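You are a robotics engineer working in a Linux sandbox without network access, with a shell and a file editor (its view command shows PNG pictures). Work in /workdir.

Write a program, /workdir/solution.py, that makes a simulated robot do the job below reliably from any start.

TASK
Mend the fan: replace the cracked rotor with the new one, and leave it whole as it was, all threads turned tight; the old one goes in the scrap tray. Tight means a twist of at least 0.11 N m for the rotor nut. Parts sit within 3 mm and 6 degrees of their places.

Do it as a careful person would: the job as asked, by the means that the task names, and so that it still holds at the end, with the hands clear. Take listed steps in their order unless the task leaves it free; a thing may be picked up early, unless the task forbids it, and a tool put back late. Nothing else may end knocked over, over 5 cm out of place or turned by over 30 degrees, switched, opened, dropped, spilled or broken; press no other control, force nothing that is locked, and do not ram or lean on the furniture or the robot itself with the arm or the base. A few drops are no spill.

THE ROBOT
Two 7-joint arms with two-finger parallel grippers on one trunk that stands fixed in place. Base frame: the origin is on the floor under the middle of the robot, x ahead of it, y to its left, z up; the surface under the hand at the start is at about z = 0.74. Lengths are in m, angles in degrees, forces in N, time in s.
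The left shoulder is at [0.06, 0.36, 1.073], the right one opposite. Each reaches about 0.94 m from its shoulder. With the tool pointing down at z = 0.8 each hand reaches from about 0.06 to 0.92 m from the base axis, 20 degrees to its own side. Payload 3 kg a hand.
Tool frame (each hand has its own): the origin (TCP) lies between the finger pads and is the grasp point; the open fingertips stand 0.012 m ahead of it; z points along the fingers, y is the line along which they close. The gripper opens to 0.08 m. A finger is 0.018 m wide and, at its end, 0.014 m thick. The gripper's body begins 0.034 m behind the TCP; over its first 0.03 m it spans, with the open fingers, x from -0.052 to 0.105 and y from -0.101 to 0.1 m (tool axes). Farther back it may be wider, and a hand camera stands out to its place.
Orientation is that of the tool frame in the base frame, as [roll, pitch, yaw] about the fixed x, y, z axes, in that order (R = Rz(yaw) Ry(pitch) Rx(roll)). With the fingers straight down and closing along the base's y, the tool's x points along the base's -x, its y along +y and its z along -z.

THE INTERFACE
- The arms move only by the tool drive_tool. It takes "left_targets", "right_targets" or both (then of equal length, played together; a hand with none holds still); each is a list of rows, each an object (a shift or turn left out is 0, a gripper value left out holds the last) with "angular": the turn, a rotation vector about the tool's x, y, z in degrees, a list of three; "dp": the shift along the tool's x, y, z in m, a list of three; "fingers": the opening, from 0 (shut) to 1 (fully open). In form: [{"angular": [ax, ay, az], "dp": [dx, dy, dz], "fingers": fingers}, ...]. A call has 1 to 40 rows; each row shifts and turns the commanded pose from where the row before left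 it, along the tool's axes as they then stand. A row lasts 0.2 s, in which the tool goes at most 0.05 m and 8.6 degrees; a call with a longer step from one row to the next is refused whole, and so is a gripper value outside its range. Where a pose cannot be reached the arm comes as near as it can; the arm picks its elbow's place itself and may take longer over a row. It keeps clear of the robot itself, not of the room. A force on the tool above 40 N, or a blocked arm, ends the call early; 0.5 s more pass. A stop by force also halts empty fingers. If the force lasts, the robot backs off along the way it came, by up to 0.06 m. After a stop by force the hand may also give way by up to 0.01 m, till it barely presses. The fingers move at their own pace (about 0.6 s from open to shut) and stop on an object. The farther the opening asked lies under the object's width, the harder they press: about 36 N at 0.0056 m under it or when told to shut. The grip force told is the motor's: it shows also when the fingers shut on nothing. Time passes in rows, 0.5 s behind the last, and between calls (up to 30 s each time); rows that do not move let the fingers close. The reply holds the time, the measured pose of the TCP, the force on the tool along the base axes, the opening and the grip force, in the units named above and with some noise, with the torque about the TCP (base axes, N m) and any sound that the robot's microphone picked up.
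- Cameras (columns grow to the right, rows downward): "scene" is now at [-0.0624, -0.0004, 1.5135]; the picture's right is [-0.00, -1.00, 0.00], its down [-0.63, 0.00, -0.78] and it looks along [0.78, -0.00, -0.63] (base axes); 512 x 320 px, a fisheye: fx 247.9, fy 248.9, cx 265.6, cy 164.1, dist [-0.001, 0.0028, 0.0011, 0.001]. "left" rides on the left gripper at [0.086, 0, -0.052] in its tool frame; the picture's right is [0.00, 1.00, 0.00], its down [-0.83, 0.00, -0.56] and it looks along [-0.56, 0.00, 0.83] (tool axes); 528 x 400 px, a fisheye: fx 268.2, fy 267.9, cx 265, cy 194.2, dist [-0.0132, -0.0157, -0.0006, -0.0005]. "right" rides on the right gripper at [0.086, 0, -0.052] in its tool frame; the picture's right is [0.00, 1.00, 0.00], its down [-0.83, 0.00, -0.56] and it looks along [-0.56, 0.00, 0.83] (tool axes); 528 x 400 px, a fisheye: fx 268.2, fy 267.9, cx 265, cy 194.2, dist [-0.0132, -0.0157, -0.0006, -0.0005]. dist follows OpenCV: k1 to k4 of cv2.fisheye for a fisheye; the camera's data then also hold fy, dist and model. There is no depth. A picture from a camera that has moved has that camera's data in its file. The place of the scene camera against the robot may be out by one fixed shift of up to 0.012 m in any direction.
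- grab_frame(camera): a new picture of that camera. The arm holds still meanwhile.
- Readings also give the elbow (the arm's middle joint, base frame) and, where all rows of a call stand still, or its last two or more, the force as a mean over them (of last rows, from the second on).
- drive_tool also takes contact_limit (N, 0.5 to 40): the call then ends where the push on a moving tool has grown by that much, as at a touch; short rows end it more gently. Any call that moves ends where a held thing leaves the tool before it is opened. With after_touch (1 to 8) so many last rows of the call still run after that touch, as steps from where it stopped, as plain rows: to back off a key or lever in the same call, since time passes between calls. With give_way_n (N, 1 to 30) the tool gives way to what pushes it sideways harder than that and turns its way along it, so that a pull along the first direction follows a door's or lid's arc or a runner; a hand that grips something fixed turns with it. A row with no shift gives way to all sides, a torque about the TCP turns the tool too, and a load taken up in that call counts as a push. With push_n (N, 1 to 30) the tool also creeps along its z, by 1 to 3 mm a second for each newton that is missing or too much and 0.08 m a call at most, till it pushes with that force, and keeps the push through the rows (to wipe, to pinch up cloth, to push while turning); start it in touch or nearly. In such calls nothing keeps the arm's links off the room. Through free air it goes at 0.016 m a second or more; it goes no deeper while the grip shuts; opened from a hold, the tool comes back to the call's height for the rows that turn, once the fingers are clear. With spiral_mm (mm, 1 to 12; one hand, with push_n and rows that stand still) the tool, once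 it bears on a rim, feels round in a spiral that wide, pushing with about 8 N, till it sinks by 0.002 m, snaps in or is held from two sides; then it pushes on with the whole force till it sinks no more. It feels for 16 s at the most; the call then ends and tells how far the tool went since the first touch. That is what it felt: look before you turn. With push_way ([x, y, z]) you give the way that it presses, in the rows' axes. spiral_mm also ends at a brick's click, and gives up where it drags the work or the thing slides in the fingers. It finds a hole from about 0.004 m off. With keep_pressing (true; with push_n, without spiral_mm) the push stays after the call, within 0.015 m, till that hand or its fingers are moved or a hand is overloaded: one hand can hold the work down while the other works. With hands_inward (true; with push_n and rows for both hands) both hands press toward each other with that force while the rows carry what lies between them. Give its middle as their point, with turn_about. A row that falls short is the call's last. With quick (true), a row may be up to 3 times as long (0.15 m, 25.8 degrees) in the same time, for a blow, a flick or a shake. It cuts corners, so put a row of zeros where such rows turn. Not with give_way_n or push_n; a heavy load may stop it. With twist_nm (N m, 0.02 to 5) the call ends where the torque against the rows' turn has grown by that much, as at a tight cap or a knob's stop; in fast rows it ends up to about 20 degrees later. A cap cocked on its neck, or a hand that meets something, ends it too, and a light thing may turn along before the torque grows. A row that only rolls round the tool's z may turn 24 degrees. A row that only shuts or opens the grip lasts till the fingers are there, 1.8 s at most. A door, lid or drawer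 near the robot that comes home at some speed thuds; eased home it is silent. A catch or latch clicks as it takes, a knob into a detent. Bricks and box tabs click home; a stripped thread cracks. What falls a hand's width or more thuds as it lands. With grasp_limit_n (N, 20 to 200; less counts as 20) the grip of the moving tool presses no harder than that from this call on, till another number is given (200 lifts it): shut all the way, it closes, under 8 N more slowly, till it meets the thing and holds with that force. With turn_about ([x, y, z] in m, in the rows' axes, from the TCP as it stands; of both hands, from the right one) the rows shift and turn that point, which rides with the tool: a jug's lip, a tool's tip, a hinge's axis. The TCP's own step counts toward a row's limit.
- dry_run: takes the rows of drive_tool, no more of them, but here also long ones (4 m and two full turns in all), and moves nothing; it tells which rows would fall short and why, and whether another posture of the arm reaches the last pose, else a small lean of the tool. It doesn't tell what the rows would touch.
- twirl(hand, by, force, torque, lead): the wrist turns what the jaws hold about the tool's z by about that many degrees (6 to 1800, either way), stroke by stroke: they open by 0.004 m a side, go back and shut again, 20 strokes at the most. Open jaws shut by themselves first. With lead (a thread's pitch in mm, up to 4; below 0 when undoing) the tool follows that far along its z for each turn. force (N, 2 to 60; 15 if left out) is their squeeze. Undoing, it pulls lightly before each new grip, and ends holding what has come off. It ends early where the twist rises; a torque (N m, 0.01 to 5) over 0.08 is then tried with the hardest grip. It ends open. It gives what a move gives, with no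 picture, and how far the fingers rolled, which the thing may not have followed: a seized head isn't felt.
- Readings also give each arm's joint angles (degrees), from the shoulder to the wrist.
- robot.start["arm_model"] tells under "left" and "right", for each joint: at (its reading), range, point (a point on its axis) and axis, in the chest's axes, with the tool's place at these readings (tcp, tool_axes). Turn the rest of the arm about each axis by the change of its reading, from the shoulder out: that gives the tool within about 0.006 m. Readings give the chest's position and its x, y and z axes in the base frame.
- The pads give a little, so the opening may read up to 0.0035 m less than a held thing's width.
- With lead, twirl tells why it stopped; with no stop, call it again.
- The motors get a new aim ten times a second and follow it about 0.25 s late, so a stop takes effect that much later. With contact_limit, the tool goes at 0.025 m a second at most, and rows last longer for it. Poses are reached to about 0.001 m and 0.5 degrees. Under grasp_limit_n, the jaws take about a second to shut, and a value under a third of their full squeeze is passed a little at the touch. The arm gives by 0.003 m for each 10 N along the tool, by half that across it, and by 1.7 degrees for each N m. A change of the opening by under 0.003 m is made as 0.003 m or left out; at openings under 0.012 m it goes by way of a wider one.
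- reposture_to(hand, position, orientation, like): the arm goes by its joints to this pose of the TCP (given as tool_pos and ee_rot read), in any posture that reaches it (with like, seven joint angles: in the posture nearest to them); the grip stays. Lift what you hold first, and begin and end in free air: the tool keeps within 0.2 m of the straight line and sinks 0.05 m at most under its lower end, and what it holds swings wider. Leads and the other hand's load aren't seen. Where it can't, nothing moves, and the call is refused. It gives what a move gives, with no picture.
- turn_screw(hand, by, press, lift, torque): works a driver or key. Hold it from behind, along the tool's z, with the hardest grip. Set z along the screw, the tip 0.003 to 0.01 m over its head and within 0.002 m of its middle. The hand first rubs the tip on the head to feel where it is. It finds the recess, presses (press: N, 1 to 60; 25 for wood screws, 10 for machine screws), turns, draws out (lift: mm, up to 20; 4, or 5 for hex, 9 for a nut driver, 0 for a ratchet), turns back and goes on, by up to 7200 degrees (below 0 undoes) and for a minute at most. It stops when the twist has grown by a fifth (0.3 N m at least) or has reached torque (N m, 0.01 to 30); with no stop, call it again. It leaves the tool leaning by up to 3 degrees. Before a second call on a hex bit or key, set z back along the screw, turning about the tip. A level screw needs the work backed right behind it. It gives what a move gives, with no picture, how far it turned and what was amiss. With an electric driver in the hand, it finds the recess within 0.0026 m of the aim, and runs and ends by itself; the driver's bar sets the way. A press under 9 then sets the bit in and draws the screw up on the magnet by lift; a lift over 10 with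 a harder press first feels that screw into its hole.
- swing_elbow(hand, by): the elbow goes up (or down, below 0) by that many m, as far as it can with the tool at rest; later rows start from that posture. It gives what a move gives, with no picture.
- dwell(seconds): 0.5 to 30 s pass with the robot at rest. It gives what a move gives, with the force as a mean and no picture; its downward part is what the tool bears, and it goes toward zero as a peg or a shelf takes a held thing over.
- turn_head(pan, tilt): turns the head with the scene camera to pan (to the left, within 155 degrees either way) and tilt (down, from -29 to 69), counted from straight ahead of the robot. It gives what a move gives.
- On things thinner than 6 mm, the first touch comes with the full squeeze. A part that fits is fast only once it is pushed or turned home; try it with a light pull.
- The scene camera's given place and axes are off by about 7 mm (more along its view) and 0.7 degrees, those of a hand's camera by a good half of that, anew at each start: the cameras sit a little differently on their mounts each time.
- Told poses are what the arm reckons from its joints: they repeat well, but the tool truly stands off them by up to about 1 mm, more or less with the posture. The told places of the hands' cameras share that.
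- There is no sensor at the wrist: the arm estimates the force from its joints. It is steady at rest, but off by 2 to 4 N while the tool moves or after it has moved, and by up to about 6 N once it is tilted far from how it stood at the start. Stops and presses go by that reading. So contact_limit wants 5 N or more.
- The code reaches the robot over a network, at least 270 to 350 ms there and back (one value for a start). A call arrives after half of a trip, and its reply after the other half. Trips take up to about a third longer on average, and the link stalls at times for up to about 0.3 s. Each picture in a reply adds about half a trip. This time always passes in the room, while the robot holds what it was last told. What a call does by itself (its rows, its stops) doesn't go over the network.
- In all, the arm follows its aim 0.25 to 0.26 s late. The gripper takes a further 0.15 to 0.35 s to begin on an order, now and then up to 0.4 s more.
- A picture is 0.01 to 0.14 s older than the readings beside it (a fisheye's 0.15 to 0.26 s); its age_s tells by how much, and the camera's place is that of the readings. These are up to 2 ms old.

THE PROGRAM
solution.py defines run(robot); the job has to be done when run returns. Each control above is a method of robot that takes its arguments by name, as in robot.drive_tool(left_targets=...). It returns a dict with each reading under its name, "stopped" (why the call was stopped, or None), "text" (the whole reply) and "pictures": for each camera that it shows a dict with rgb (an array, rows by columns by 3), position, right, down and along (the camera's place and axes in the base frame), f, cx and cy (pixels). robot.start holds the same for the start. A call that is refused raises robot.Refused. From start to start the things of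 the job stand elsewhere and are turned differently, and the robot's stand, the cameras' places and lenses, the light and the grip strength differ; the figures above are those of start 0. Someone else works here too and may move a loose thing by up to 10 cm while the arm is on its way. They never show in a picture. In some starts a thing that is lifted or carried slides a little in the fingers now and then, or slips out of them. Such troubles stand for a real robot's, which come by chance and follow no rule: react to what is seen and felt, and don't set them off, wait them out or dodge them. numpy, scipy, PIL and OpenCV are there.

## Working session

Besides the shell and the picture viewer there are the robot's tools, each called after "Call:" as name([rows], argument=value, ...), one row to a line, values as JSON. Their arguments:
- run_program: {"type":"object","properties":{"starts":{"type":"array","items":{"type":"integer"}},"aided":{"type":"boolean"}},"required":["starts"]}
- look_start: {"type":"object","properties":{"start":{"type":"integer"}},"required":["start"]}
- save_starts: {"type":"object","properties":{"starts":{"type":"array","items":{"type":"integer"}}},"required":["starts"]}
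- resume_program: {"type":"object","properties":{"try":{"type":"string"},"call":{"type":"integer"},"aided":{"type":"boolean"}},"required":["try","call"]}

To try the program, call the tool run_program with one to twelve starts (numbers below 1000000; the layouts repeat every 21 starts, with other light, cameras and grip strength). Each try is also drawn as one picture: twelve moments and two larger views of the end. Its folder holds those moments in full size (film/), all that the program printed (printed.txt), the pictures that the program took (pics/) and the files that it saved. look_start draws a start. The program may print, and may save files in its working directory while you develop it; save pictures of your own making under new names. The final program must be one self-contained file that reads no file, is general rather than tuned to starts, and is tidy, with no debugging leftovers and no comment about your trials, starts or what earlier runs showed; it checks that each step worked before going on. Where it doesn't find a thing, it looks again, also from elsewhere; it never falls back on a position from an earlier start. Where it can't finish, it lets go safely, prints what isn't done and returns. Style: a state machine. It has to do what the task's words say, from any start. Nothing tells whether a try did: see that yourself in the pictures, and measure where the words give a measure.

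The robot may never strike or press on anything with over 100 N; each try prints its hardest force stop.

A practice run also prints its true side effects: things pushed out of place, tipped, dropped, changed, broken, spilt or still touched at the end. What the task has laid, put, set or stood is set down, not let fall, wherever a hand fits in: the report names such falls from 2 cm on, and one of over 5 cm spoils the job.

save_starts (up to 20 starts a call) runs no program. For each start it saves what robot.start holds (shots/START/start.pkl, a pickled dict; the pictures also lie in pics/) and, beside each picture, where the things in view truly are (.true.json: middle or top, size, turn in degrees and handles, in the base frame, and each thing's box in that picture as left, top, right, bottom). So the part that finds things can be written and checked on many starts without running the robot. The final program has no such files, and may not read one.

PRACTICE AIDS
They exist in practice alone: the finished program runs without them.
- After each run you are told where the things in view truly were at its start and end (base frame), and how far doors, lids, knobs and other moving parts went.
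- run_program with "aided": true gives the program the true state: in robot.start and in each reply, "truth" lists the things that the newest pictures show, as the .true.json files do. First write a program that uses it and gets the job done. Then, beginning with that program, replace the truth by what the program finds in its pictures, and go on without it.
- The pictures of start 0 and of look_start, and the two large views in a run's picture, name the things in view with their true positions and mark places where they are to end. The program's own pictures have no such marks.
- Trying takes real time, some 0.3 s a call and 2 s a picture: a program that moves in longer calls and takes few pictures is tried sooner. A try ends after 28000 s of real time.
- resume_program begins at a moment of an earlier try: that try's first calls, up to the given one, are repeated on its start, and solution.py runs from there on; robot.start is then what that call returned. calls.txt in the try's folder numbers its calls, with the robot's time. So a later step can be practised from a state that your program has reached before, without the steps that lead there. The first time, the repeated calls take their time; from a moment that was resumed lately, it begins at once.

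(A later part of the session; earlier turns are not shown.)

```bash
cd /workdir && cat src/f_bench.py
```

```text
# ---------------------------------------------------------------- handling things

@dataclass(eq=False)
class Thing:
    name: str
    kind: Kind
    seat: Pose = None      # where it belongs, in the fan's frame
    pose: Pose = None      # where it was last seen or held
    astray: bool = False   # it may have fallen, and lie any way up
    done: bool = False     # it has been put where it is to stay

    def seen_at(self, pose):
        """Take a new pose, turned to the look-alike that is nearest to the old one."""
        if self.pose and self.kind.period:
            change = pose.yaw - self.pose.yaw
            pose = Pose(pose.p, pose.R @ spin(wrap(change, self.kind.period) - change))
        self.pose = pose


ALL_ROUND = range(0, 360, 15)
LEANS = (0, *(sign * lean for lean in (3, 6, 9, 12, 15, 18, 24, 30, 36, 42, 48) for sign in (1, -1)))
MILD_LEANS = [lean for lean in LEANS if abs(lean) <= 30]
# Where parts had best wait, counted from the fan, so that none is carried over another.
BERTHS = {CLIP: (0.1, 0.46, 0), NUT: (0.1, 0.28, 0), GUARD: (-0.08, 0.29, 0),
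          OLD_ROTOR: (-0.12, -0.22, 0), NEW_ROTOR: (-0.12, -0.22, 0)}
# Places to look from for a missing thing, counted from the fan.
LOOKOUTS = {'left': [(-0.1, 0.15), (-0.1, -0.12), (0.0, 0.25), (-0.1, 0.42), (0.12, 0.0)],
            'right': [(-0.1, -0.35), (-0.12, -0.1), (0.02, -0.32), (-0.1, -0.52)]}


class Bench:
    """The things on the table, and the ways to find, pick up, set down and fit them."""

    CELL = 0.005

    def __init__(self, robot):
        self.setbacks = Setback, robot.Refused
        self.left, self.right = Arm(robot, 'left'), Arm(robot, 'right')
        self.fan, self.tray = Thing('fan', SHUT_FAN), Thing('scrap tray', TRAY)
        self.clips = [Thing('clip', CLIP, Pose(stud + UP * CLIP_SEAT)) for stud in STUDS]
        self.guard = Thing('guard', GUARD, Pose(UP * GUARD_SEAT))
        self.nut = Thing('nut', NUT, Pose(UP * NUT_SEAT))
        self.old = Thing('cracked rotor', OLD_ROTOR, Pose(UP * ROTOR_SEAT))
        self.new = Thing('new rotor', NEW_ROTOR, Pose(UP * ROTOR_SEAT))
        self.things = [self.fan, self.tray, self.guard, self.nut, self.old, self.new, *self.clips]
        self.shaft = Thing('shaft', SHAFT, Pose(UP * ROTOR_SEAT))
        self.fan_home = Thing('place of the fan', SHUT_FAN)
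        self.cells = grid((0.7, 0.15), 0.7, self.CELL)
        self.bare = np.zeros(self.cells.shape[:2], bool)
        self.lane = np.empty((0, 4))  # balls that cover the room that is being kept clear

    def use(self, arm):
        """Clear the other arm out of the way."""
        other = self.right if arm is self.left else self.left
        if other.aim is not REST[other.side]:
            other.travel(REST[other.side], still=0)
        return arm

    def sighted_arms(self):
        return [arm for arm in (self.left, self.right) if arm.mount]

    def place_of(self, part):
        return self.fan.pose @ part.seat

    def on_table(self, thing):
        return thing.pose is not None and thing.pose.p[2] < TABLE + 0.05

    def on_fan(self, thing):
        return thing.pose is not None and not (thing.astray or self.on_table(thing))

    def others(self, part):
        return [thing for thing in self.things if thing is not part and self.on_table(thing)]

    def where(self, thing):
        """A thing's pose; a part that sits on the fan has gone along with it."""
        return self.place_of(thing) if self.on_fan(thing) else thing.pose

    def columns(self, things):
        return [column for thing in things for column in thing.kind.columns(self.where(thing))]

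    def obstacles(self, part):
        return self.columns(thing for thing in self.things if thing is not part and thing.pose)

    def in_the_way(self, balls):
        return {thing for thing in self.others(self.fan) if room_at(thing.pose.p[None], thing.kind, balls)[0] < 0.006}

    def note_bare_table(self, view):
        self.bare |= cv2.blur(view.from_above('wood', self.cells, TABLE)[0], (3, 3)) > 0.6

    def claim(self, thing, poses):
        """Give a thing the first of the poses that is not a look-alike's; True if there is one."""
        twins = [other for other in self.things if other.kind is thing.kind and other is not thing and not other.astray]
        middle = UP * thing.kind.height / 2
        taken = [(self.where(twin)(middle), 0.014) for twin in twins]
        if thing is self.nut:
            taken.append((self.guard.pose.p, 0.1))
        for pose in poses:
            if all(np.linalg.norm(pose(middle) - point) > radius for point, radius in taken):
                thing.seen_at(pose)
                return True
        return False

    def spot(self, view, thing, radius, z=None):
        """Look in a view for a thing standing within radius of where it was; True if it is there."""
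        expected = thing.pose or Pose(view.tool.p)
        expected = upright(expected.p, z or expected.p[2], expected.yaw)
        return self.claim(thing, [pose.at(expected.p[2]) for pose in find(view, thing.kind, expected, radius)])

    def lookouts(self, *arms):
        centre = self.fan.pose.p if self.fan.pose else WITHIN_BOTH + (0.12, 0, 0)
        return [centre + (x, y, 0) for arm in arms for x, y in LOOKOUTS[arm.side]]

    def locate(self, arm, thing):
        """Look from two sides for a thing where it was, and then from other places over the table."""
        self.use(arm)
        thing.pose = self.where(thing)
        lookouts = (arm.look_at(place, CRUISE + 0.08) for place in self.lookouts(arm))
        while True:
            for turn in (0, -70) if thing.pose else ():
                view = arm.look_at(thing.pose.p, turn=turn * SIGN[arm.side])
                self.note_bare_table(view)
                if self.spot(view, thing, 0.02) or self.spot(view, thing, 0.2, TABLE):
                    return view
            if not any(self.spot(view, thing, 0.45, TABLE) for view in lookouts):
                thing.astray = thing.seat is not None and thing.pose is not None
                raise Setback(f'the {thing.name} is not to be seen')

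    def calibrate(self, arm, thing):
        if arm.mount is None:
            self.locate(arm, thing)
            for view in arm.calibrate(thing):
                self.note_bare_table(view)

    def follow_fan(self, view):
        pose, match, _ = fit([view], self.fan.kind.shape, self.fan.pose, STANDING)
        if match > 0.5:
            self.fan.pose = pose
        return match > 0.5

    def costs(self, arm, poses, part, barely=False):
        return awkwardness(arm.side, poses, self.obstacles(part), barely)

    def finger_room(self, poses, openings, part):
        balls = [[(*pose((0, side * (opening / 2 + y), z)), 0.009)
                  for side in (-1, 1) for y, z in ((0.007, 0.003), (0.013, -0.016))]
                 for pose, opening in zip(poses, openings)]
        return clearance(np.array(balls), self.obstacles(part))

    def easiest(self, arm, poses, part, barely=False):
        costs = self.costs(arm, poses, part, barely) if poses else []
        return poses[np.argmin(costs)] if np.isfinite(costs).any() else None

    def grip_on(self, arm, part, point, leans=(0,), yaws=ALL_ROUND):
        """The easiest grip on a part that stands at a point, or None."""
        return self.easiest(arm, upright_grips(part.kind, point, leans, yaws), part)

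    def leans_at(self, arm, part, point, yaws=ALL_ROUND):
        """The leans of the hand with which it can stand a part at a point."""
        return [lean for lean in MILD_LEANS if self.grip_on(arm, part, point, [lean], yaws)]

    def obtain(self, arm, part, leans=(0,), turns=ALL_ROUND):
        """Pick a part up with the hand at one of the given turns from it; if need be, move it nearer first."""
        for _ in range(3):
            self.locate(arm, part)
            grip = self.grip_on(arm, part, part.pose.p, leans, [part.pose.yaw + turn for turn in turns])
            if grip:
                return self.pick(arm, part, grip)
            self.ferry(part, arm, leans)
        raise Setback(f'the {part.name} is out of reach')

    def handiest(self, part):
        """The arm that can grip a part with the least lean, or None."""
        grips = {arm: self.grip_on(arm, part, part.pose.p, LEANS) for arm in (self.left, self.right)}
        return min(filter(grips.get, grips), key=lambda arm: grips[arm].R[2, 2], default=None)

    def ferry(self, part, taker, leans=(0,)):
        """Move a part to where an arm can take it, unless it lies there already."""
        if not self.grip_on(taker, part, part.pose.p, leans):
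            self.get_out(part)

    def get_out(self, part):
        """Park a part anew, first moving what keeps the hands from it."""
        top = self.topmost()
        if not self.handiest(part):
            self.make_way(part, upright_grips(part.kind, part.pose.p, LEANS, ALL_ROUND))
        self.shift(part)
        if len(self.lane):
            self.put_fan_back()
        if top is not self.topmost():
            raise Setback(f'loose parts had to come off, to move the fan away from the {part.name}')

    def shift(self, part):
        """Pick a part off the table with whichever arm can, and park it anew."""
        arm = self.handiest(part) or self.left
        self.calibrate(arm, part)
        self.locate(arm, part)
        grips = upright_grips(part.kind, part.pose.p, LEANS, ALL_ROUND)
        room = self.finger_room(grips, [part.kind.width + 0.022] * len(grips), part)
        grip = self.easiest(arm, list(itertools.compress(grips, room > 0.002)), part)
        if not grip:
            raise Setback(f'the {part.name} is out of reach')
        self.pick(arm, part, grip)
        self.park(arm)

    def pick(self, arm, part, grip):
        expected = part.pose.p
        arm.travel(grip + UP * 0.04, width=part.kind.width + 0.022)
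        if not self.spot(arm.look(), part, 0.015):
            raise Setback(f'the {part.name} is no longer where it was')
        grip = grip + (part.pose.p - expected)
        arm.settle(grip + UP * 0.02)
        if arm.sink(grip.p[2], step=0.004) > 0.003:
            part.astray = True
            raise Setback(f'the fingers did not get round the {part.name}')
        self.grasp(arm, part)
        arm.take(part)
        arm.check_hold(GRIPPED)
        arm.move(arm.aim + UP * (0.02 if self.on_table(part) else 0.045), step=0.005)
        away = (part.pose.p - self.fan.pose.p) * [1, 1, 0]
        overlap = part.kind.radius + self.fan.kind.radius - np.linalg.norm(away)
        if expected[2] < TABLE + 0.01 and overlap > 0:
            arm.move(arm.within_reach(arm.aim + unit(away) * overlap), step=0.01)

    def grasp(self, arm, part, width=None, play=0.0):
        width = width or part.kind.width
        arm.jaws(0)
        if not arm.grips(width, play):
            arm.jaws(width + 0.012)
            part.astray = True
            raise Setback(f'the fingers missed the {part.name}')

    def lowest_height(self, arm, tool, ceiling):
        """How low the hand and its load may pass a place."""
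        heights = np.arange(ceiling, TABLE, -0.005)
        stand = postures(arm.side, [tool.at(z) for z in heights])
        load = stand.p[:, None] + arm.hold(arm.load.kind.hull[::3]) @ tool.R.T
        balls = np.concatenate([stand.balls(ROOMY), specks(load)], axis=1)
        free = (clearance(balls, self.obstacles(arm.load)) > 0.022) & (load[..., 2].min(axis=1) > TABLE + 0.055)
        return heights[np.logical_and.accumulate(free) & stand.reachable(barely=True)].min(initial=ceiling)

    def carry(self, arm, target):
        """Take the load to a pose slowly, and no higher than need be, so that a fall would do the least harm."""
        track = [arm.aim, *route(arm.side, arm.aim, [target], step=0.007, swing=5.0, roll=arm.roll)]
        least = np.array([self.lowest_height(arm, tool, arm.safe_height(target)) for tool in track])
        least[[0, -1]] = np.maximum(least[[0, -1]], (arm.aim.p[2], target.p[2]))
        arch = np.minimum(np.maximum.accumulate(least), np.maximum.accumulate(least[::-1])[::-1])
        rows = np.arange(len(track))
        heights = (arch - DESCENT * np.abs(rows[:, None] - rows)).max(axis=1)
        arm.follow([*(arm.within_reach(tool.at(z)) for tool, z in zip(track, heights)), target], step=0.014)

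    def propped(self, arm, tilt):
        """The tool pose that has the load touch down at the origin, tilted so that the hand leans less."""
        tool = arm.hold.inverse()
        turn = Pose(R=rotation(tilt * unit(np.cross(UP, tool.R @ (0.01, 0, 1)))))
        return turn @ tool + UP * -turn(arm.load.kind.hull)[:, 2].min()

    def placing(self, arm, point, z, yaws=ALL_ROUND, tilt=0):
        """The easiest tool pose that puts the load at a point, or None; laid flat, its top points to the arm."""
        tool = self.propped(arm, tilt)
        if tilt == 90 and arm.load.kind.small:
            yaws = outward(arm.side, point) - bearing((tool @ arm.hold).R[:, 2]) + np.arange(150, 211, 15)
        return self.easiest(arm, [upright(point, z, yaw) @ tool for yaw in yaws], arm.load, barely=True)

    def bare_spots(self, border):
        bare = cv2.morphologyEx(self.bare.astype(np.uint8), cv2.MORPH_CLOSE, np.ones((7, 7), np.uint8))
        room = cv2.distanceTransform(bare, cv2.DIST_L2, 5)[::4, ::4] * self.CELL
        return self.cells[::4, ::4][room > border] + UP * TABLE

    def free_spots(self, part, near, ease=1.0):
        """Places on the bare table with room for a part, the nearest to a point first; `ease` scales the margins."""
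        spots = self.bare_spots(ease * (0.105 if part.kind.small else part.kind.radius + 0.012))
        spots = spots[room_at(spots, part.kind, self.lane) > 0.015]
        for thing in self.others(part) + [self.fan_home] * (part is not self.fan):
            least = max(part.kind.radius + thing.kind.radius + ease * 0.015, 0.058)
            spots = spots[np.linalg.norm((spots - thing.pose.p)[:, :2], axis=1) > least]
        return spots[np.linalg.norm((spots - near)[:, :2], axis=1).argsort()]

    def can_take(self, arm, part, pose):
        """Whether an arm could take a part up from a pose; one that is laid flat, with a good lean from its top."""
        slant = ([-30], [bearing(pose.R[:, 2])]) if part.kind.small and abs(pose.tilt - 90) < 5 else ()
        return self.grip_on(arm, part, pose.at(TABLE).p + polar(0.01, outward(arm.side, pose.p)), *slant)

    def park(self, arm):
        """Set the load down on the table, if possible where the arm that needs it next can take it up again."""
        part = arm.load
        takers = (self.right, self.left) if part is self.old else (self.left, self.right)
        tilts = [tilt for tilt in range(0, 181, 10)
                 if abs(self.propped(arm, tilt).R[2, 1]) < 0.15 and not part.kind.topples(tilt)]
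        for ease, tilt, taker, reach in itertools.product((1.0, 0.5), tilts, takers, (0.74, 0.82)):
            handy = [spot for spot in self.free_spots(part, self.fan.pose.p + BERTHS[part.kind], ease)
                     if max(apart(spot, SHOULDER[one.side]) for one in (arm, taker)) < reach]
            for spot in handy[:150]:
                tool = self.placing(arm, spot, TABLE, tilt=tilt)
                if tool and self.can_take(taker, part, tool @ arm.hold):
                    return self.set_down(arm, tool, tilt)
        raise Setback(f'there is no room for the {part.name}')

    def set_down(self, arm, tool, tilt=0):
        part, place = arm.load, tool @ self.propped(arm, tilt).inverse()
        self.carry(arm, tool + UP * 0.035)
        arm.check_hold()
        tool = place @ self.propped(arm, tilt)
        arm.feel(tool + UP * 0.008, step=0.004)
        if arm.sink(tool.p[2], beyond=0.012, step=0.0015) > 0.007:
            arm.move(tool + UP * 0.05, step=0.01)
            self.bare &= np.linalg.norm((self.cells - place.p)[..., :2], axis=-1) > 0.03
            raise Setback(f'the {part.name} met something on its way down')
        backward = unit(np.maximum(-tool.R[:, 2], (-1, -1, 0.1)))
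        arm.release(away=(0.02 + part.kind.radius) * backward if tilt and not part.kind.small else UP * 0.03)
        part.pose, part.astray = upright(part.pose.p, place.p[2], part.pose.yaw), part.astray or tilt > 0

    def free_hands(self):
        """Set down what is carried, and let go of anything else."""
        for arm in (self.right, self.left):
            if arm.load:
                self.park(self.use(arm))
            elif arm.squeeze > 5 and arm.opening > 0.001:
                arm.release()

    def reach_round(self, clip):
        """Put the left fingers round a clip; gives the right hand's way to just over the guard."""
        left, columns = self.left, SHUT_FAN.columns(self.fan.pose)
        for grip, holds in plan_pulls(self.fan.pose.p, clip.pose.p, columns):
            left.travel(grip + UP * 0.045, width=CLIP.width + 0.011, still=1)
            left.aim = left.pose
            if left.feel(grip, step=0.004) and left.pose.p[2] > grip.p[2] + 0.003:
                raise Setback('the fingers did not get round a clip')
            for hold in holds:
                way = plan_approach(grip, hold + UP * 0.01, columns)
                if self.right.can_go(*way, hold):
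                    return way
        centre = self.fan.pose.p
        for spot in self.free_spots(self.fan, centre + 0.035 * unit(WITHIN_BOTH - centre))[:1]:
            self.carry_fan(Pose(spot, self.fan.pose.R))
        raise Setback('the fan stood too far off for both hands')

    def pull_off(self, clip):
        """Pull a clip off its stud while the right hand holds the fan down."""
        left, right = self.left, self.right
        self.locate(left, self.fan)
        clip.pose = self.place_of(clip)
        far, near, hover = self.reach_round(clip)
        self.grasp(left, clip)
        grip, hold = left.aim, left.pose.inverse() @ clip.pose
        try:
            right.move(far, near, width=0)
            right.move(hover, step=0.015, still=1)
            right.bear_down(hover + UP * -0.01, 28, stride=0.008)
            for rise in (0.012, 0.004, 0.004):
                left.move(left.aim + UP * rise, step=0.001)
                if left.grips(CLIP.width) and left.pose.p[2] > left.aim.p[2] - 0.002:
                    clip.pose = left.pose @ hold
                    left.take(clip)
                    return
            raise Setback('a clip did not come off')
        finally:
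            if not left.load:
                left.move(grip if left.grips(CLIP.width) else left.aim, step=0.003)
                left.jaws(CLIP.width + 0.011)
            if apart(right.aim.p, hover.p) < 0.03:
                right.move(hover, step=0.005)
                right.move(near, far, REST['right'])

    def take_off(self, part):
        """Take a clip, the guard or a rotor off the fan, and park it."""
        arm, part.done = self.left, False
        if part.kind is CLIP:
            self.pull_off(part)
        elif part is self.guard:
            self.fan.kind = OPEN_FAN
            self.obtain(arm, part, turns=(-60, 60, 180))
        else:
            if part is self.old and self.grip_on(self.right, part, self.where(part).p, MILD_LEANS):
                arm = self.right
            self.obtain(arm, part, MILD_LEANS)
        self.park(arm)

    def topmost(self):
        return next(filter(self.on_fan, (*self.clips, self.guard, self.nut, self.new, self.old)), self.shaft)

    def fan_handle(self):
        """The part by which the fan can be lifted, or None while something sits loosely on it."""
        if all(map(self.on_fan, self.clips)):
            return self.guard
        return self.topmost() if self.topmost() in (self.nut, self.shaft) else None

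    def carry_fan(self, place):
        """Lift the fan just clear of the table and set it down at a place; pushed from above, it would tip."""
        arm, handle = self.left, self.fan_handle()
        self.locate(arm, self.fan)
        yaws = bearing(place.p - self.fan.pose.p) + np.array([-90, 90])
        grip = handle and self.grip_on(arm, handle, self.place_of(handle).p, yaws=yaws)
        if grip is None:
            raise Setback('the fan offers no firm grip')
        arm.travel(grip + UP * 0.03, width=handle.kind.width + 0.022, still=0)
        arm.feel(grip, step=0.004)
        self.grasp(arm, handle)
        hold = grip.inverse() @ self.fan.pose
        there = place @ hold.inverse()
        try:
            arm.move(grip + UP * 0.009, step=0.002)
            arm.move(there + UP * 0.009, step=0.005)
            arm.move(there, step=0.002)
        finally:
            self.fan.pose = upright((arm.aim @ hold).p, TABLE, (arm.aim @ hold).yaw)
        arm.release()
        self.locate(arm, self.fan)

    def plan_way(self, part, grips):
        """The least to be moved for a hand to get to one of the grips: a place for the fan, and room to be cleared."""
        here = self.fan.pose.p
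        fixed = {thing for thing in self.others(self.fan) if thing.astray or not (thing.seat and self.handiest(thing))}
        stands = np.vstack([postures(arm.side, grips).balls(ROOMY)
                            [np.isfinite(awkwardness(arm.side, grips, self.columns(fixed - {part}), part.astray))]
                            for arm in self.sighted_arms()])
        stands = stands[::1 + len(stands) // 100]
        crowds = [self.in_the_way(stand) - fixed for stand in stands]
        fan = np.add(self.columns([self.fan, *filter(self.on_fan, self.things)]), (0, 0, 0.012, 0.006))
        plans = []
        for spot in (here, *self.bare_spots(self.fan.kind.radius)):
            track = fan_track(here, spot)
            met = self.in_the_way(track)
            if apart(spot, here) < 0.3 and (spot is here or apart(spot, SHOULDER['left']) < 0.77) and not met & fixed:
                plans += [(len(met | crowds[i]) + 0.1 * len(track), spot, np.vstack([track, stands[i]]))
                          for i in np.flatnonzero(clearance(stands - (*spot - here, 0), fan) > 0.003)]
        if not plans:
            raise Setback(f'the {part.name} is out of reach')
        _, spot, lane = min(plans, key=lambda plan: plan[0])
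        return Pose(spot, self.fan.pose.R), lane

    def clear_lane(self, lane, but=None):
        self.lane = lane
        for thing in self.things:
            if thing in self.in_the_way(lane) and thing.seat and not thing.astray and thing is not but:
                self.shift(thing)

    def make_way(self, part, grips):
        """Move other parts, and the fan if need be, out of the way to one of the grips on a part."""
        place, self.lane = self.plan_way(part, grips)
        while apart(place.p, self.fan.pose.p) > 0.015 and not self.fan_handle():
            self.take_off(self.topmost())
            place, self.lane = self.plan_way(part, grips)
        self.clear_lane(self.lane, but=part)
        if apart(place.p, self.fan.pose.p) > 0.015:
            self.carry_fan(place)
        self.lane = fan_track(self.fan.pose.p, self.fan_home.pose.p)

    def put_fan_back(self):
        home, now = self.fan_home.pose, self.fan.pose
        if home and self.fan_handle() and (apart(home.p, now.p) > 0.02 or abs(wrap(home.yaw - now.yaw)) > 12):
            self.clear_lane(fan_track(now.p, home.p))
            self.carry_fan(home)
        self.lane = self.lane[:0]

    def clear_round_fan(self):
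        """Put the fan back in its place, and get out what it hems in while it can still be moved."""
        self.put_fan_back()
        for part in filter(self.on_table, (self.guard, self.old, *self.clips)):
            under = apart(part.pose.p, self.fan.pose.p) < part.kind.radius + self.fan.kind.radius + 0.005
            if under or not (part.done or self.handiest(part)):
                self.get_out(part)

    def thread_on(self, part, top, yaws, short=0.0):
        """Lower the held part over the shaft or studs that end at `top`, to `short` above its seat.

        A deep fit is found by feeling round; a shallow one by trying again a little to each side.
        """
        arm, place = self.left, self.place_of(part)
        rise = top - part.seat.p[2]
        tool = self.placing(arm, place.p, place.p[2], yaws)
        if tool is None:
            raise Setback(f'the place for the {part.name} is out of reach')
        place = upright(place.p, place.p[2], (tool @ arm.hold).yaw)
        self.carry(arm, tool + UP * (rise + 0.03))
        shallow = rise - short < 0.005
        for offset in (np.zeros(3), *ring(0.0016, 0, 6 if shallow else 0)):
            arm.check_hold(SLID)
            tool = place @ arm.hold.inverse() + offset
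            home = tool.p[2] + short
            arm.settle(tool + UP * (rise + 0.003))
            if arm.sink(home, beyond=0.012) > 0.0035 and not shallow:
                arm.seek()
            if -0.007 < arm.pose.p[2] - home < (0.0018 if shallow else 0.0035):
                return
            arm.move(arm.aim.at(tool.p[2] + rise + 0.03), step=0.005, still=2)
        part.astray = True
        raise Setback(f'the {part.name} did not come to its seat')
```

```bash
cd /workdir && cat src/e_arm.py src/d_reach.py
```

```text
# ---------------------------------------------------------------- the arms

class Setback(Exception):
    """A step did not work; it may on another try. It counts as `weight` tries."""
    weight = 1


class Mishap(Setback):
    """An arm ran into something, or a part is nowhere to be seen."""
    weight = 3


class Arm:
    """One arm: its readings, the pose that it was last sent to, and what it holds."""

    def __init__(self, robot, side):
        self.robot, self.side = robot, side
        self.mount = self.load = self.hold = self.held_width = None
        self.snapped = False
        self.read(robot.start)
        self.aim = self.pose

    def read(self, reply):
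        def own(name):
            return reply[f'{self.side}_{name}']
        self.pose = Pose(own('tool_pos'), Rotation.from_euler('xyz', own('ee_rot'), degrees=True).as_matrix())
        self.force, self.torque = np.array(own('force')), own('moment')[2]
        self.opening, self.squeeze, self.roll = own('opening'), own('grasp_force'), own('joint angles')[6]
        self.stopped, self.text = reply.get('stopped') or '', reply.get('text') or ''
        self.snapped |= 'snap' in self.text

    def play(self, rows, **limits):
        """Drive the rows; True if all of them ran."""
        for first in range(0, len(rows), 40):
            self.read(self.robot.drive_tool(**{f'{self.side}_targets': rows[first:first + 40]}, **limits))
            if self.stopped or 'out of reach' in self.text:
                return False
        return True

    def rows(self, targets, step):
        poses = [self.aim] + route(self.side, self.aim, targets, step, roll=self.roll)
        changes = [before.inverse() @ after for before, after in zip(poses, poses[1:])]
        return [{'dp': change.p.tolist(), 'angular': Rotation.from_matrix(change.R).as_rotvec(degrees=True).tolist()}
                for change in changes]

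    def can_go(self, *targets):
        rows = self.rows(targets, 0.04)
        return len(rows) <= 40 and 'fall short' not in self.robot.dry_run(**{f'{self.side}_targets': rows})['text']

    def grips(self, width, play=0.0):
        return width - play - 0.0035 < self.opening < width + 0.0035

    def mind_load(self):
        part = self.load
        if part is None:
            return
        part.pose = self.pose @ self.hold
        if self.opening < 0.6 * self.held_width:
            part.astray, self.load, self.aim = True, None, self.pose
            raise Setback(f'the {part.name} slipped out of the fingers')

    def halted(self):
        reason = self.stopped or 'out of reach'
        self.read(self.robot.dwell(seconds=0.8))
        self.aim = self.pose
        self.mind_load()
        knocked = 'force' in reason or 'blocked' in reason
        raise (Mishap if knocked else Setback)(f'the {self.side} arm stopped: {reason}')

    def move(self, *targets, width=None, step=0.04, still=0):
        rows = self.rows(targets, step)
        if width is not None:
            rows[len(rows) // 2]['fingers'] = width / 0.08
        if not self.play(rows + [{}] * still):
            self.halted()
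        self.aim = targets[-1]
        self.mind_load()

    def within_reach(self, pose):
        posture = Posture(self.side, pose.p, pose.R)
        return pose + unit((SHOULDER[self.side] - pose.p) * [1, 1, 0]) * 1.1 * max(0, posture.span - 0.7)

    def safe_height(self, target):
        """A height at which the hand clears everything on the table on its way to a pose."""
        return CRUISE + 0.15 * (1 + max(self.aim.R[2, 2], target.R[2, 2]))

    def follow(self, way, width=None, step=0.04, still=2):
        """Go through the poses, and go on from where the hand is if it has fallen short of the last."""
        self.move(*way, width=width, step=step, still=still)
        if still and np.linalg.norm(self.pose.p - self.aim.p) > 0.0035:
            self.aim = self.pose

    def travel(self, target, width=None, still=2):
        """Go to a pose, by way of a safe height unless it is close by."""
        near = apart(self.aim.p, target.p) < 0.015 and np.trace(self.aim.R.T @ target.R) > 2.95
        overhead = [self.within_reach(pose.at(max(pose.p[2], self.safe_height(target)))) for pose in (self.aim, target)]
        self.follow([target] if near else [*overhead, target], width, still=still)

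    def settle(self, target):
        """Go to a nearby pose, taking out the level error that the readings show."""
        for _ in range(4):
            self.aim = self.aim + 0.6 * (self.pose.p - self.aim.p)
            self.feel(target, limit=10, step=0.005)
            if apart(self.pose.p, target.p) < 0.0006:
                break

    def feel(self, target, limit=6, step=0.002):
        """Move straight toward a pose till something is touched; True if something was."""
        if self.play(self.rows([target], step), contact_limit=limit):
            self.aim = target
        elif 'as much as was asked' in self.stopped:
            way = unit(target.p - self.aim.p)
            self.aim = self.aim + way * (way @ (self.pose.p - self.aim.p))
        else:
            self.halted()
        self.mind_load()
        return bool(self.stopped)

    def stretch_to(self, target):
        """Feel toward a pose, and go on if the arm has fallen short of it without touching anything."""
        for _ in range(4):
            if self.feel(target) or np.linalg.norm(self.pose.p - target.p) < 0.0035:
                break
            self.aim = self.pose

    def sink(self, z, beyond=0.0, step=0.002):
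        """Go down to height z, or up to `beyond` lower, yielding to side pushes; gives how far above z it ends."""
        for _ in range(5):
            before = self.pose.p[2]
            if not self.feel(self.aim.at(z - beyond), step=step):
                break
            if self.pose.p[2] < z + 0.002 or self.pose.p[2] > before - 0.0007:
                break
            self.move(self.aim + 1.5 * (self.pose.p - self.aim.p) * [1, 1, 0])
        return self.pose.p[2] - z

    def seek(self):
        """Feel round in a spiral till the load slips on."""
        self.play([{}] * 10, push_n=8, spiral_mm=3)
        self.aim = self.pose
        self.mind_load()

    def bear_down(self, target, force, stride):
        """Touch down at about a pose, and press straight down till the force is reached or something snaps home."""
        idle, self.snapped = self.force, False
        if not self.feel(target + UP * -0.012, limit=7):
            raise Setback(f'the {self.side} hand met nothing to press on')
        for _ in range(8):
            push = self.force - idle
            if push[2] > force - 2 or self.snapped:
                break
            self.move(self.aim + [*push[:2] * 0.0002, max(-stride, (push[2] - force) * 0.0005)], step=0.0015)

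    def jaws(self, width):
        self.play([{'fingers': width / 0.08}])

    def take(self, part):
        self.load, self.hold, self.held_width = part, self.pose.inverse() @ part.pose, self.opening
        self.hold.p[1] -= self.hold(UP * part.kind.height / 2)[1]

    def check_hold(self, slack=GRIPPED + SLID):
        """See how the load sits in the fingers."""
        hold, match, _ = fit([self.look().in_tool_frame()], self.load.kind.shape, self.hold, slack)
        if match > 0.4:
            self.hold = hold
        self.mind_load()

    def release(self, margin=0.012, away=UP * 0.03):
        self.mind_load()
        self.load = None
        self.jaws(min(0.08, self.opening + margin))
        self.move(self.aim + away, step=0.015)

    def twirl(self, by, force, **options):
        self.load, lead = None, math.copysign(THREAD_PITCH_MM, by)
        self.read(self.robot.twirl(hand=self.side, by=by, force=force, lead=lead, **options))
        self.aim = self.pose

    def look(self):
        return View(self.robot.grab_frame(camera=self.side)['pictures'][self.side], self.pose, self.opening, self.mount)

    def look_at(self, point, z=CRUISE + 0.02, turn=0):
        yaw = outward(self.side, point) + turn
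        self.travel(self.within_reach(Pose(point - polar(0.025, yaw), attitude(yaw)).at(z)), width=0.08)
        return self.look()

    def look_round(self, point, z=CRUISE + 0.01):
        return [self.look_at(point, z + rise, turn * SIGN[self.side])
                for turn, rise in ((75, 0), (-10, 0.05), (-95, -0.01), (-180, 0.02))]

    def calibrate(self, thing):
        """Find how the camera sits on the hand, by looking at one thing from all round."""
        views = self.look_round(thing.pose.p)
        pose, match, mount = find_mount(views, thing.kind, thing.pose)
        if match < 0.6:
            raise Setback(f'the views of the {thing.name} do not agree')
        thing.pose, self.mount = pose, mount
        return views


# ---------------------------------------------------------------- reach and clearance

SHOULDER = {'left': np.array([0.06, 0.36, 1.073]), 'right': np.array([0.06, -0.36, 1.073])}
SIGN = {'left': 1, 'right': -1}
FINGERS_DOWN = np.diag([-1.0, 1.0, -1.0])
REST = {side: Pose([0.5, 0.42 * sign, 1.04], FINGERS_DOWN) for side, sign in SIGN.items()}
FULL_SPAN = 0.709
CRUISE = TABLE + 0.24
DESCENT = 0.01  # the most that a hand goes down in one row, so that a stop by force comes in time
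ROOMY = 0.075  # a radius for the forearm that allows for another place of the elbow
WITHIN_BOTH = np.array([0.6, 0.12, TABLE])

# Balls (x, y, z, radius) in the tool frame that cover the gripper, its camera and the wrist; the fingers come last.
HAND = np.array([(0, y, z, 0.027) for y in np.linspace(-0.08, 0.08, 7) for z in (-0.056, -0.085)]
                + [(x, y, -0.122, 0.025) for x in (-0.015, 0.015) for y in (-0.07, 0.07)]
                + [(0.093, 0, -0.063, 0.021), (0.06, 0, -0.08, 0.015), (-0.032, 0, -0.062, 0.028)]
                + [(0, 0, z, 0.048) for z in (-0.13, -0.17, -0.21, -0.25)]
                + [(0, y, -0.025, 0.018) for y in (-0.022, 0.022)])


def attitude(yaw=0.0, lean=0.0, roll=0.0):
    """Fingers down with the camera on the robot's side, then rolled, leaned forward and turned to a bearing."""
    return spin(yaw) @ rotation([0, -lean, 0]) @ spin(roll) @ FINGERS_DOWN


def outward(side, point):
    return bearing(point - SHOULDER[side])


def tip_depth(R):
    """How far the lowest corner of the fingertips lies under the TCP."""
    return np.abs(R[..., 2, :]) @ [0.009, 0.014, 0.012]


def dot(a, b):
    return (a * b).sum(axis=-1, keepdims=True)


class Posture:
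    """How an arm stands, elbow up, for one tool pose or for arrays of them."""

    def __init__(self, side, p, R):
        self.side, self.p, self.R = side, p, R
        z = R[..., 2]
        flange = p - 0.207 * z
        self.forearm = unit(SHOULDER[side] - flange)
        for _ in range(3):
            offset = unit(self.forearm - dot(self.forearm, z) * z)
            self.wrist = flange + 0.088 * offset
            span = np.linalg.norm(SHOULDER[side] - self.wrist, axis=-1, keepdims=True)
            line = (SHOULDER[side] - self.wrist) / span
            rise = np.arccos(np.minimum(1, (span ** 2 + 0.3928 ** 2 - 0.3266 ** 2) / (2 * span * 0.3928))) + 0.211
            self.forearm = line * np.cos(rise) + unit(UP - line[..., 2:] * line) * np.sin(rise)
        self.span = span[..., 0]
        self.bend = np.degrees(np.arccos(np.clip(-dot(self.forearm, z), -1, 1)))[..., 0]
        self.hinge = unit(np.cross(self.forearm, z))
        self.twist = np.degrees(np.arccos(np.clip(dot(self.hinge, unit(np.cross(UP, self.forearm))), -1, 1)))[..., 0]
        roll = np.degrees(np.arctan2(dot(offset, R[..., 1]), dot(offset, R[..., 0])))[..., 0] * SIGN[side]
        self.roll = wrap(roll + 45) - 45

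    def reachable(self, barely=False):
        span, roll = (FULL_SPAN + 0.002, 160) if barely else (FULL_SPAN, 158)
        return (self.span < span) & (self.bend > 20) & (self.twist < 115) & (np.abs(self.roll + 45) < roll)

    def rolls_from(self, other):
        """Whether the wrist gets here from another posture, the short way round, within its range."""
        return np.abs(other.roll + wrap(self.roll - other.roll) + 45) < 163

    def balls(self, forearm_radius=0.056):
        """Balls that cover the forearm and the hand; the fingers come last."""
        arm = [self.wrist + self.forearm * d for d in np.arange(0, 0.3, 0.05)]
        arm += [self.wrist + self.forearm * d + self.hinge * SIGN[self.side] * 0.075 for d in np.arange(0, 0.16, 0.05)]
        centres = np.concatenate([np.stack(arm, -2), self.p[..., None, :] + HAND[:, :3] @ self.R.swapaxes(-1, -2)], -2)
        radii = np.broadcast_to(np.append([forearm_radius] * len(arm), HAND[:, 3]), centres.shape[:-1])
        return np.concatenate([centres, radii[..., None]], -1)


def postures(side, poses):
    return Posture(side, np.array([pose.p for pose in poses]), np.array([pose.R for pose in poses]))


def specks(points):
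    """Points as balls of no size."""
    return np.insert(points, 3, 0, axis=-1)


def gap(many, one):
    """The least room between each set of balls in `many` and the set `one`."""
    room = (cdist(many[..., :3].reshape(-1, 3), one[:, :3]) - one[:, 3]).min(axis=1)
    return (room.reshape(many.shape[:-1]) - many[..., 3]).min(axis=-1)


def clearance(balls, columns):
    """The least room between each set of balls and the table with columns (x, y, radius, top) on it."""
    x, y, z, radius = np.moveaxis(balls, -1, 0)
    room = [np.hypot(np.maximum(np.hypot(x - cx, y - cy) - r, 0), np.maximum(z - top, 0)) for cx, cy, r, top in columns]
    return (np.min([z - TABLE, *room], axis=0) - radius).min(axis=-1)


def room_at(spots, kind, balls):
    """The least room between the balls and a thing that stands on the table at each of the spots."""
    level = np.maximum(cdist(spots[:, :2], balls[:, :2]) - kind.radius, 0)
    return (np.hypot(level, np.maximum(balls[:, 2] - TABLE - kind.height, 0)) - balls[:, 3]).min(axis=1, initial=1.0)


def fan_track(start, end):
    """Balls that cover the foot of the fan on its way from one place to another."""
    backward = np.arange(0, apart(start, end) - 0.015, 0.015)
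    return np.array([(*end + unit(start - end) * distance, FAN_FOOT) for distance in backward]).reshape(-1, 4)


def awkwardness(side, poses, columns, barely=False):
    """How awkward each tool pose is for handling a part among columns; infinite if out of reach or obstructed."""
    stand = postures(side, poses)
    balls = stand.balls(ROOMY)[:, :-2]
    room = clearance(balls, columns)
    overhang = (balls[..., 0] + balls[..., 3]).max(axis=1) - stand.p[:, 0]
    lean = np.degrees(np.arccos(np.clip(-stand.R[:, 2, 2], -1, 1)))
    stretch = np.maximum(stand.span - 0.698, 0)
    cost = lean + 0.02 * np.abs(stand.roll) + 30 * overhang + 1500 * stretch - 400 * np.minimum(room, 0.025)
    above = Posture(side, stand.p + UP * 0.05, stand.R)
    overhead = Posture(side, stand.p * [1, 1, 0] + UP * (CRUISE + 0.05), stand.R)
    reached = stand.reachable(barely) & above.reachable(barely) & overhead.rolls_from(stand)
    return np.where(reached & (room > (0.003 if barely else 0.006)), cost, np.inf)


def upright_grips(kind, point, leans, yaws):
    """Tool poses that grip a thing standing at a point."""
    turns = [attitude(yaw, lean) for lean in leans for yaw in yaws]
    return [Pose(point + UP * (kind.grip - 0.012 + tip_depth(R)), R) for R in turns]


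def route(side, start, targets, step=0.04, swing=8.0, roll=None):
    """Tool poses, a row apart, through the targets; the wrist goes the way round that its range allows."""
    poses = []
    roll = Posture(side, start.p, start.R).roll if roll is None else roll
    for target in targets:
        axis = np.cross(start.R[:, 2], target.R[:, 2])
        tilt = unit(axis) * math.degrees(math.atan2(np.linalg.norm(axis), start.R[:, 2] @ target.R[:, 2]))
        twist = bearing(((rotation(tilt) @ start.R).T @ target.R)[:, 0])
        end_roll = Posture(side, target.p, target.R).roll
        if -205 < end_roll < 115:
            wanted = (roll - end_roll) * SIGN[side]
            twist = wanted + wrap(twist - wanted)
        shift = target.p - start.p
        needed = max(1, np.linalg.norm(shift) / step, -shift[2] / DESCENT, math.hypot(*tilt, twist) / swing)
        count = math.ceil(needed - 0.01)
        poses += [Pose(start.p + shift * t, rotation(tilt * t) @ start.R @ spin(twist * t))
                  for t in np.arange(1, count + 1) / count]
        start, roll = target, end_roll
    return poses


def steadying_holds(centre, columns):
    """Ways for the shut right hand to bear down on the guard: the spots, from its centre, and the postures."""
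    spots = np.vstack([UP * 0.184, ring(0.042, 0.171, 18), ring(0.065, 0.169, 18)])
    turns = np.array([attitude(outward('right', centre) + yaw, lean, roll) for yaw in range(-60, 61, 12)
                      for lean in (30, 40, 50, 60, 70, 78) for roll in range(-180, 180, 20)])
    spots, turns = np.repeat(spots, len(turns), axis=0), np.tile(turns, (len(spots), 1, 1))
    tips = centre + spots + UP * (tip_depth(turns) + 0.012 * turns[:, 2, 2])[:, None]
    hold = Posture('right', tips - 0.012 * turns[..., 2], turns)
    balls = hold.balls()
    good = (hold.reachable() & (hold.bend > 30) & (np.abs(hold.roll + 45) < 140)
            & (clearance(balls[:, :-2], columns) > 0.008) & (clearance(balls, columns) > -0.003))
    return spots[good], Posture('right', hold.p[good], turns[good])


def unlike(holds, merit, count=8):
    """The holds with the most merit, leaving out those turned much like a better one."""
    merit = merit.copy()
    for _ in range(count):
        best = merit.argmax()
        if merit[best] > 0:
            yield Pose(holds.p[best], holds.R[best])
            merit[(holds.R * holds.R[best]).sum(axis=(1, 2)) > 2.7] = 0


def plan_pulls(centre, clip, columns):
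    """Grips on a clip, each with holds for the right hand; those that pull hardest without tipping the fan first."""
    spots, holds = steadying_holds(centre, columns)
    balls = holds.balls()
    press, weight, footing = 30, 14, 0.134
    pulls = np.arange(0, 40, 0.25)
    moments = np.linalg.norm(press * spots[:, None, :2] - pulls[:, None] * (clip - centre)[:2], axis=2)
    strongest = np.minimum(0.25 * (moments < footing * (weight + press - pulls)).sum(axis=1), 29)
    plans = {}
    for skew, flip, lean in itertools.product((0, -16, 16), (0, 180), (0, -5, 5, -10, 10, -14, 14, -18, 18)):
        R = attitude(bearing(clip - centre) + skew + flip, lean)
        grip = Posture('left', clip + UP * (0.002 + tip_depth(R)), R)
        if grip.reachable() and len(spots) and clearance(grip.balls()[:-2], columns) > 0.004:
            room = gap(balls, grip.balls())
            strain = 0.04 * (abs(lean) + abs(skew)) + 0.3 * np.maximum(holds.twist - 105, 0)
            merit = (strongest + 120 * np.minimum(room, 0.03) - strain) * (room > 0.015)
            if merit.max() > plans.get((skew, flip), [0])[0]:
                plans[skew, flip] = merit.max(), Pose(grip.p, R), unlike(holds, merit)
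    return [plan[1:] for plan in sorted(plans.values(), key=lambda plan: -plan[0])]


def plan_approach(grip, hover, columns):
    """Stations by which the right hand gets from its rest to a pose beside the left hand with the most room."""
    left = Posture('left', grip.p, grip.R).balls()

    def room(stations, start=REST['right']):
        way = postures('right', route('right', start, stations, step=0.015))
        balls = way.balls()
        free = np.minimum(gap(balls, left), 0.01 + clearance(balls[:, :-2], columns))
        tips = clearance(specks(way.p)[:, None], columns) - 0.016
        return -np.sum(np.exp(-np.minimum(free, 0.015 + tips) / 0.008)) - 0.1 * np.sum(~way.reachable())

    direct = route('right', REST['right'], [hover])
    turns = [direct[round((len(direct) - 1) * share)].R for share in (0.6, 0.8, 1)]
    nears = [hover + polar(0.05, a, z) for a in range(-220, 0, 20) for z in (0.0, 0.015, 0.035)]
    ways = [[Pose(near.p + polar(r, a, 0.02), R), near, hover]
            for near in sorted(nears, key=lambda near: room([hover], near))[-4:]
            for r in (0.08, 0.15) for a in (-180, -155, -130, -100, -70) for R in turns]
    return max(ways, key=room)
```

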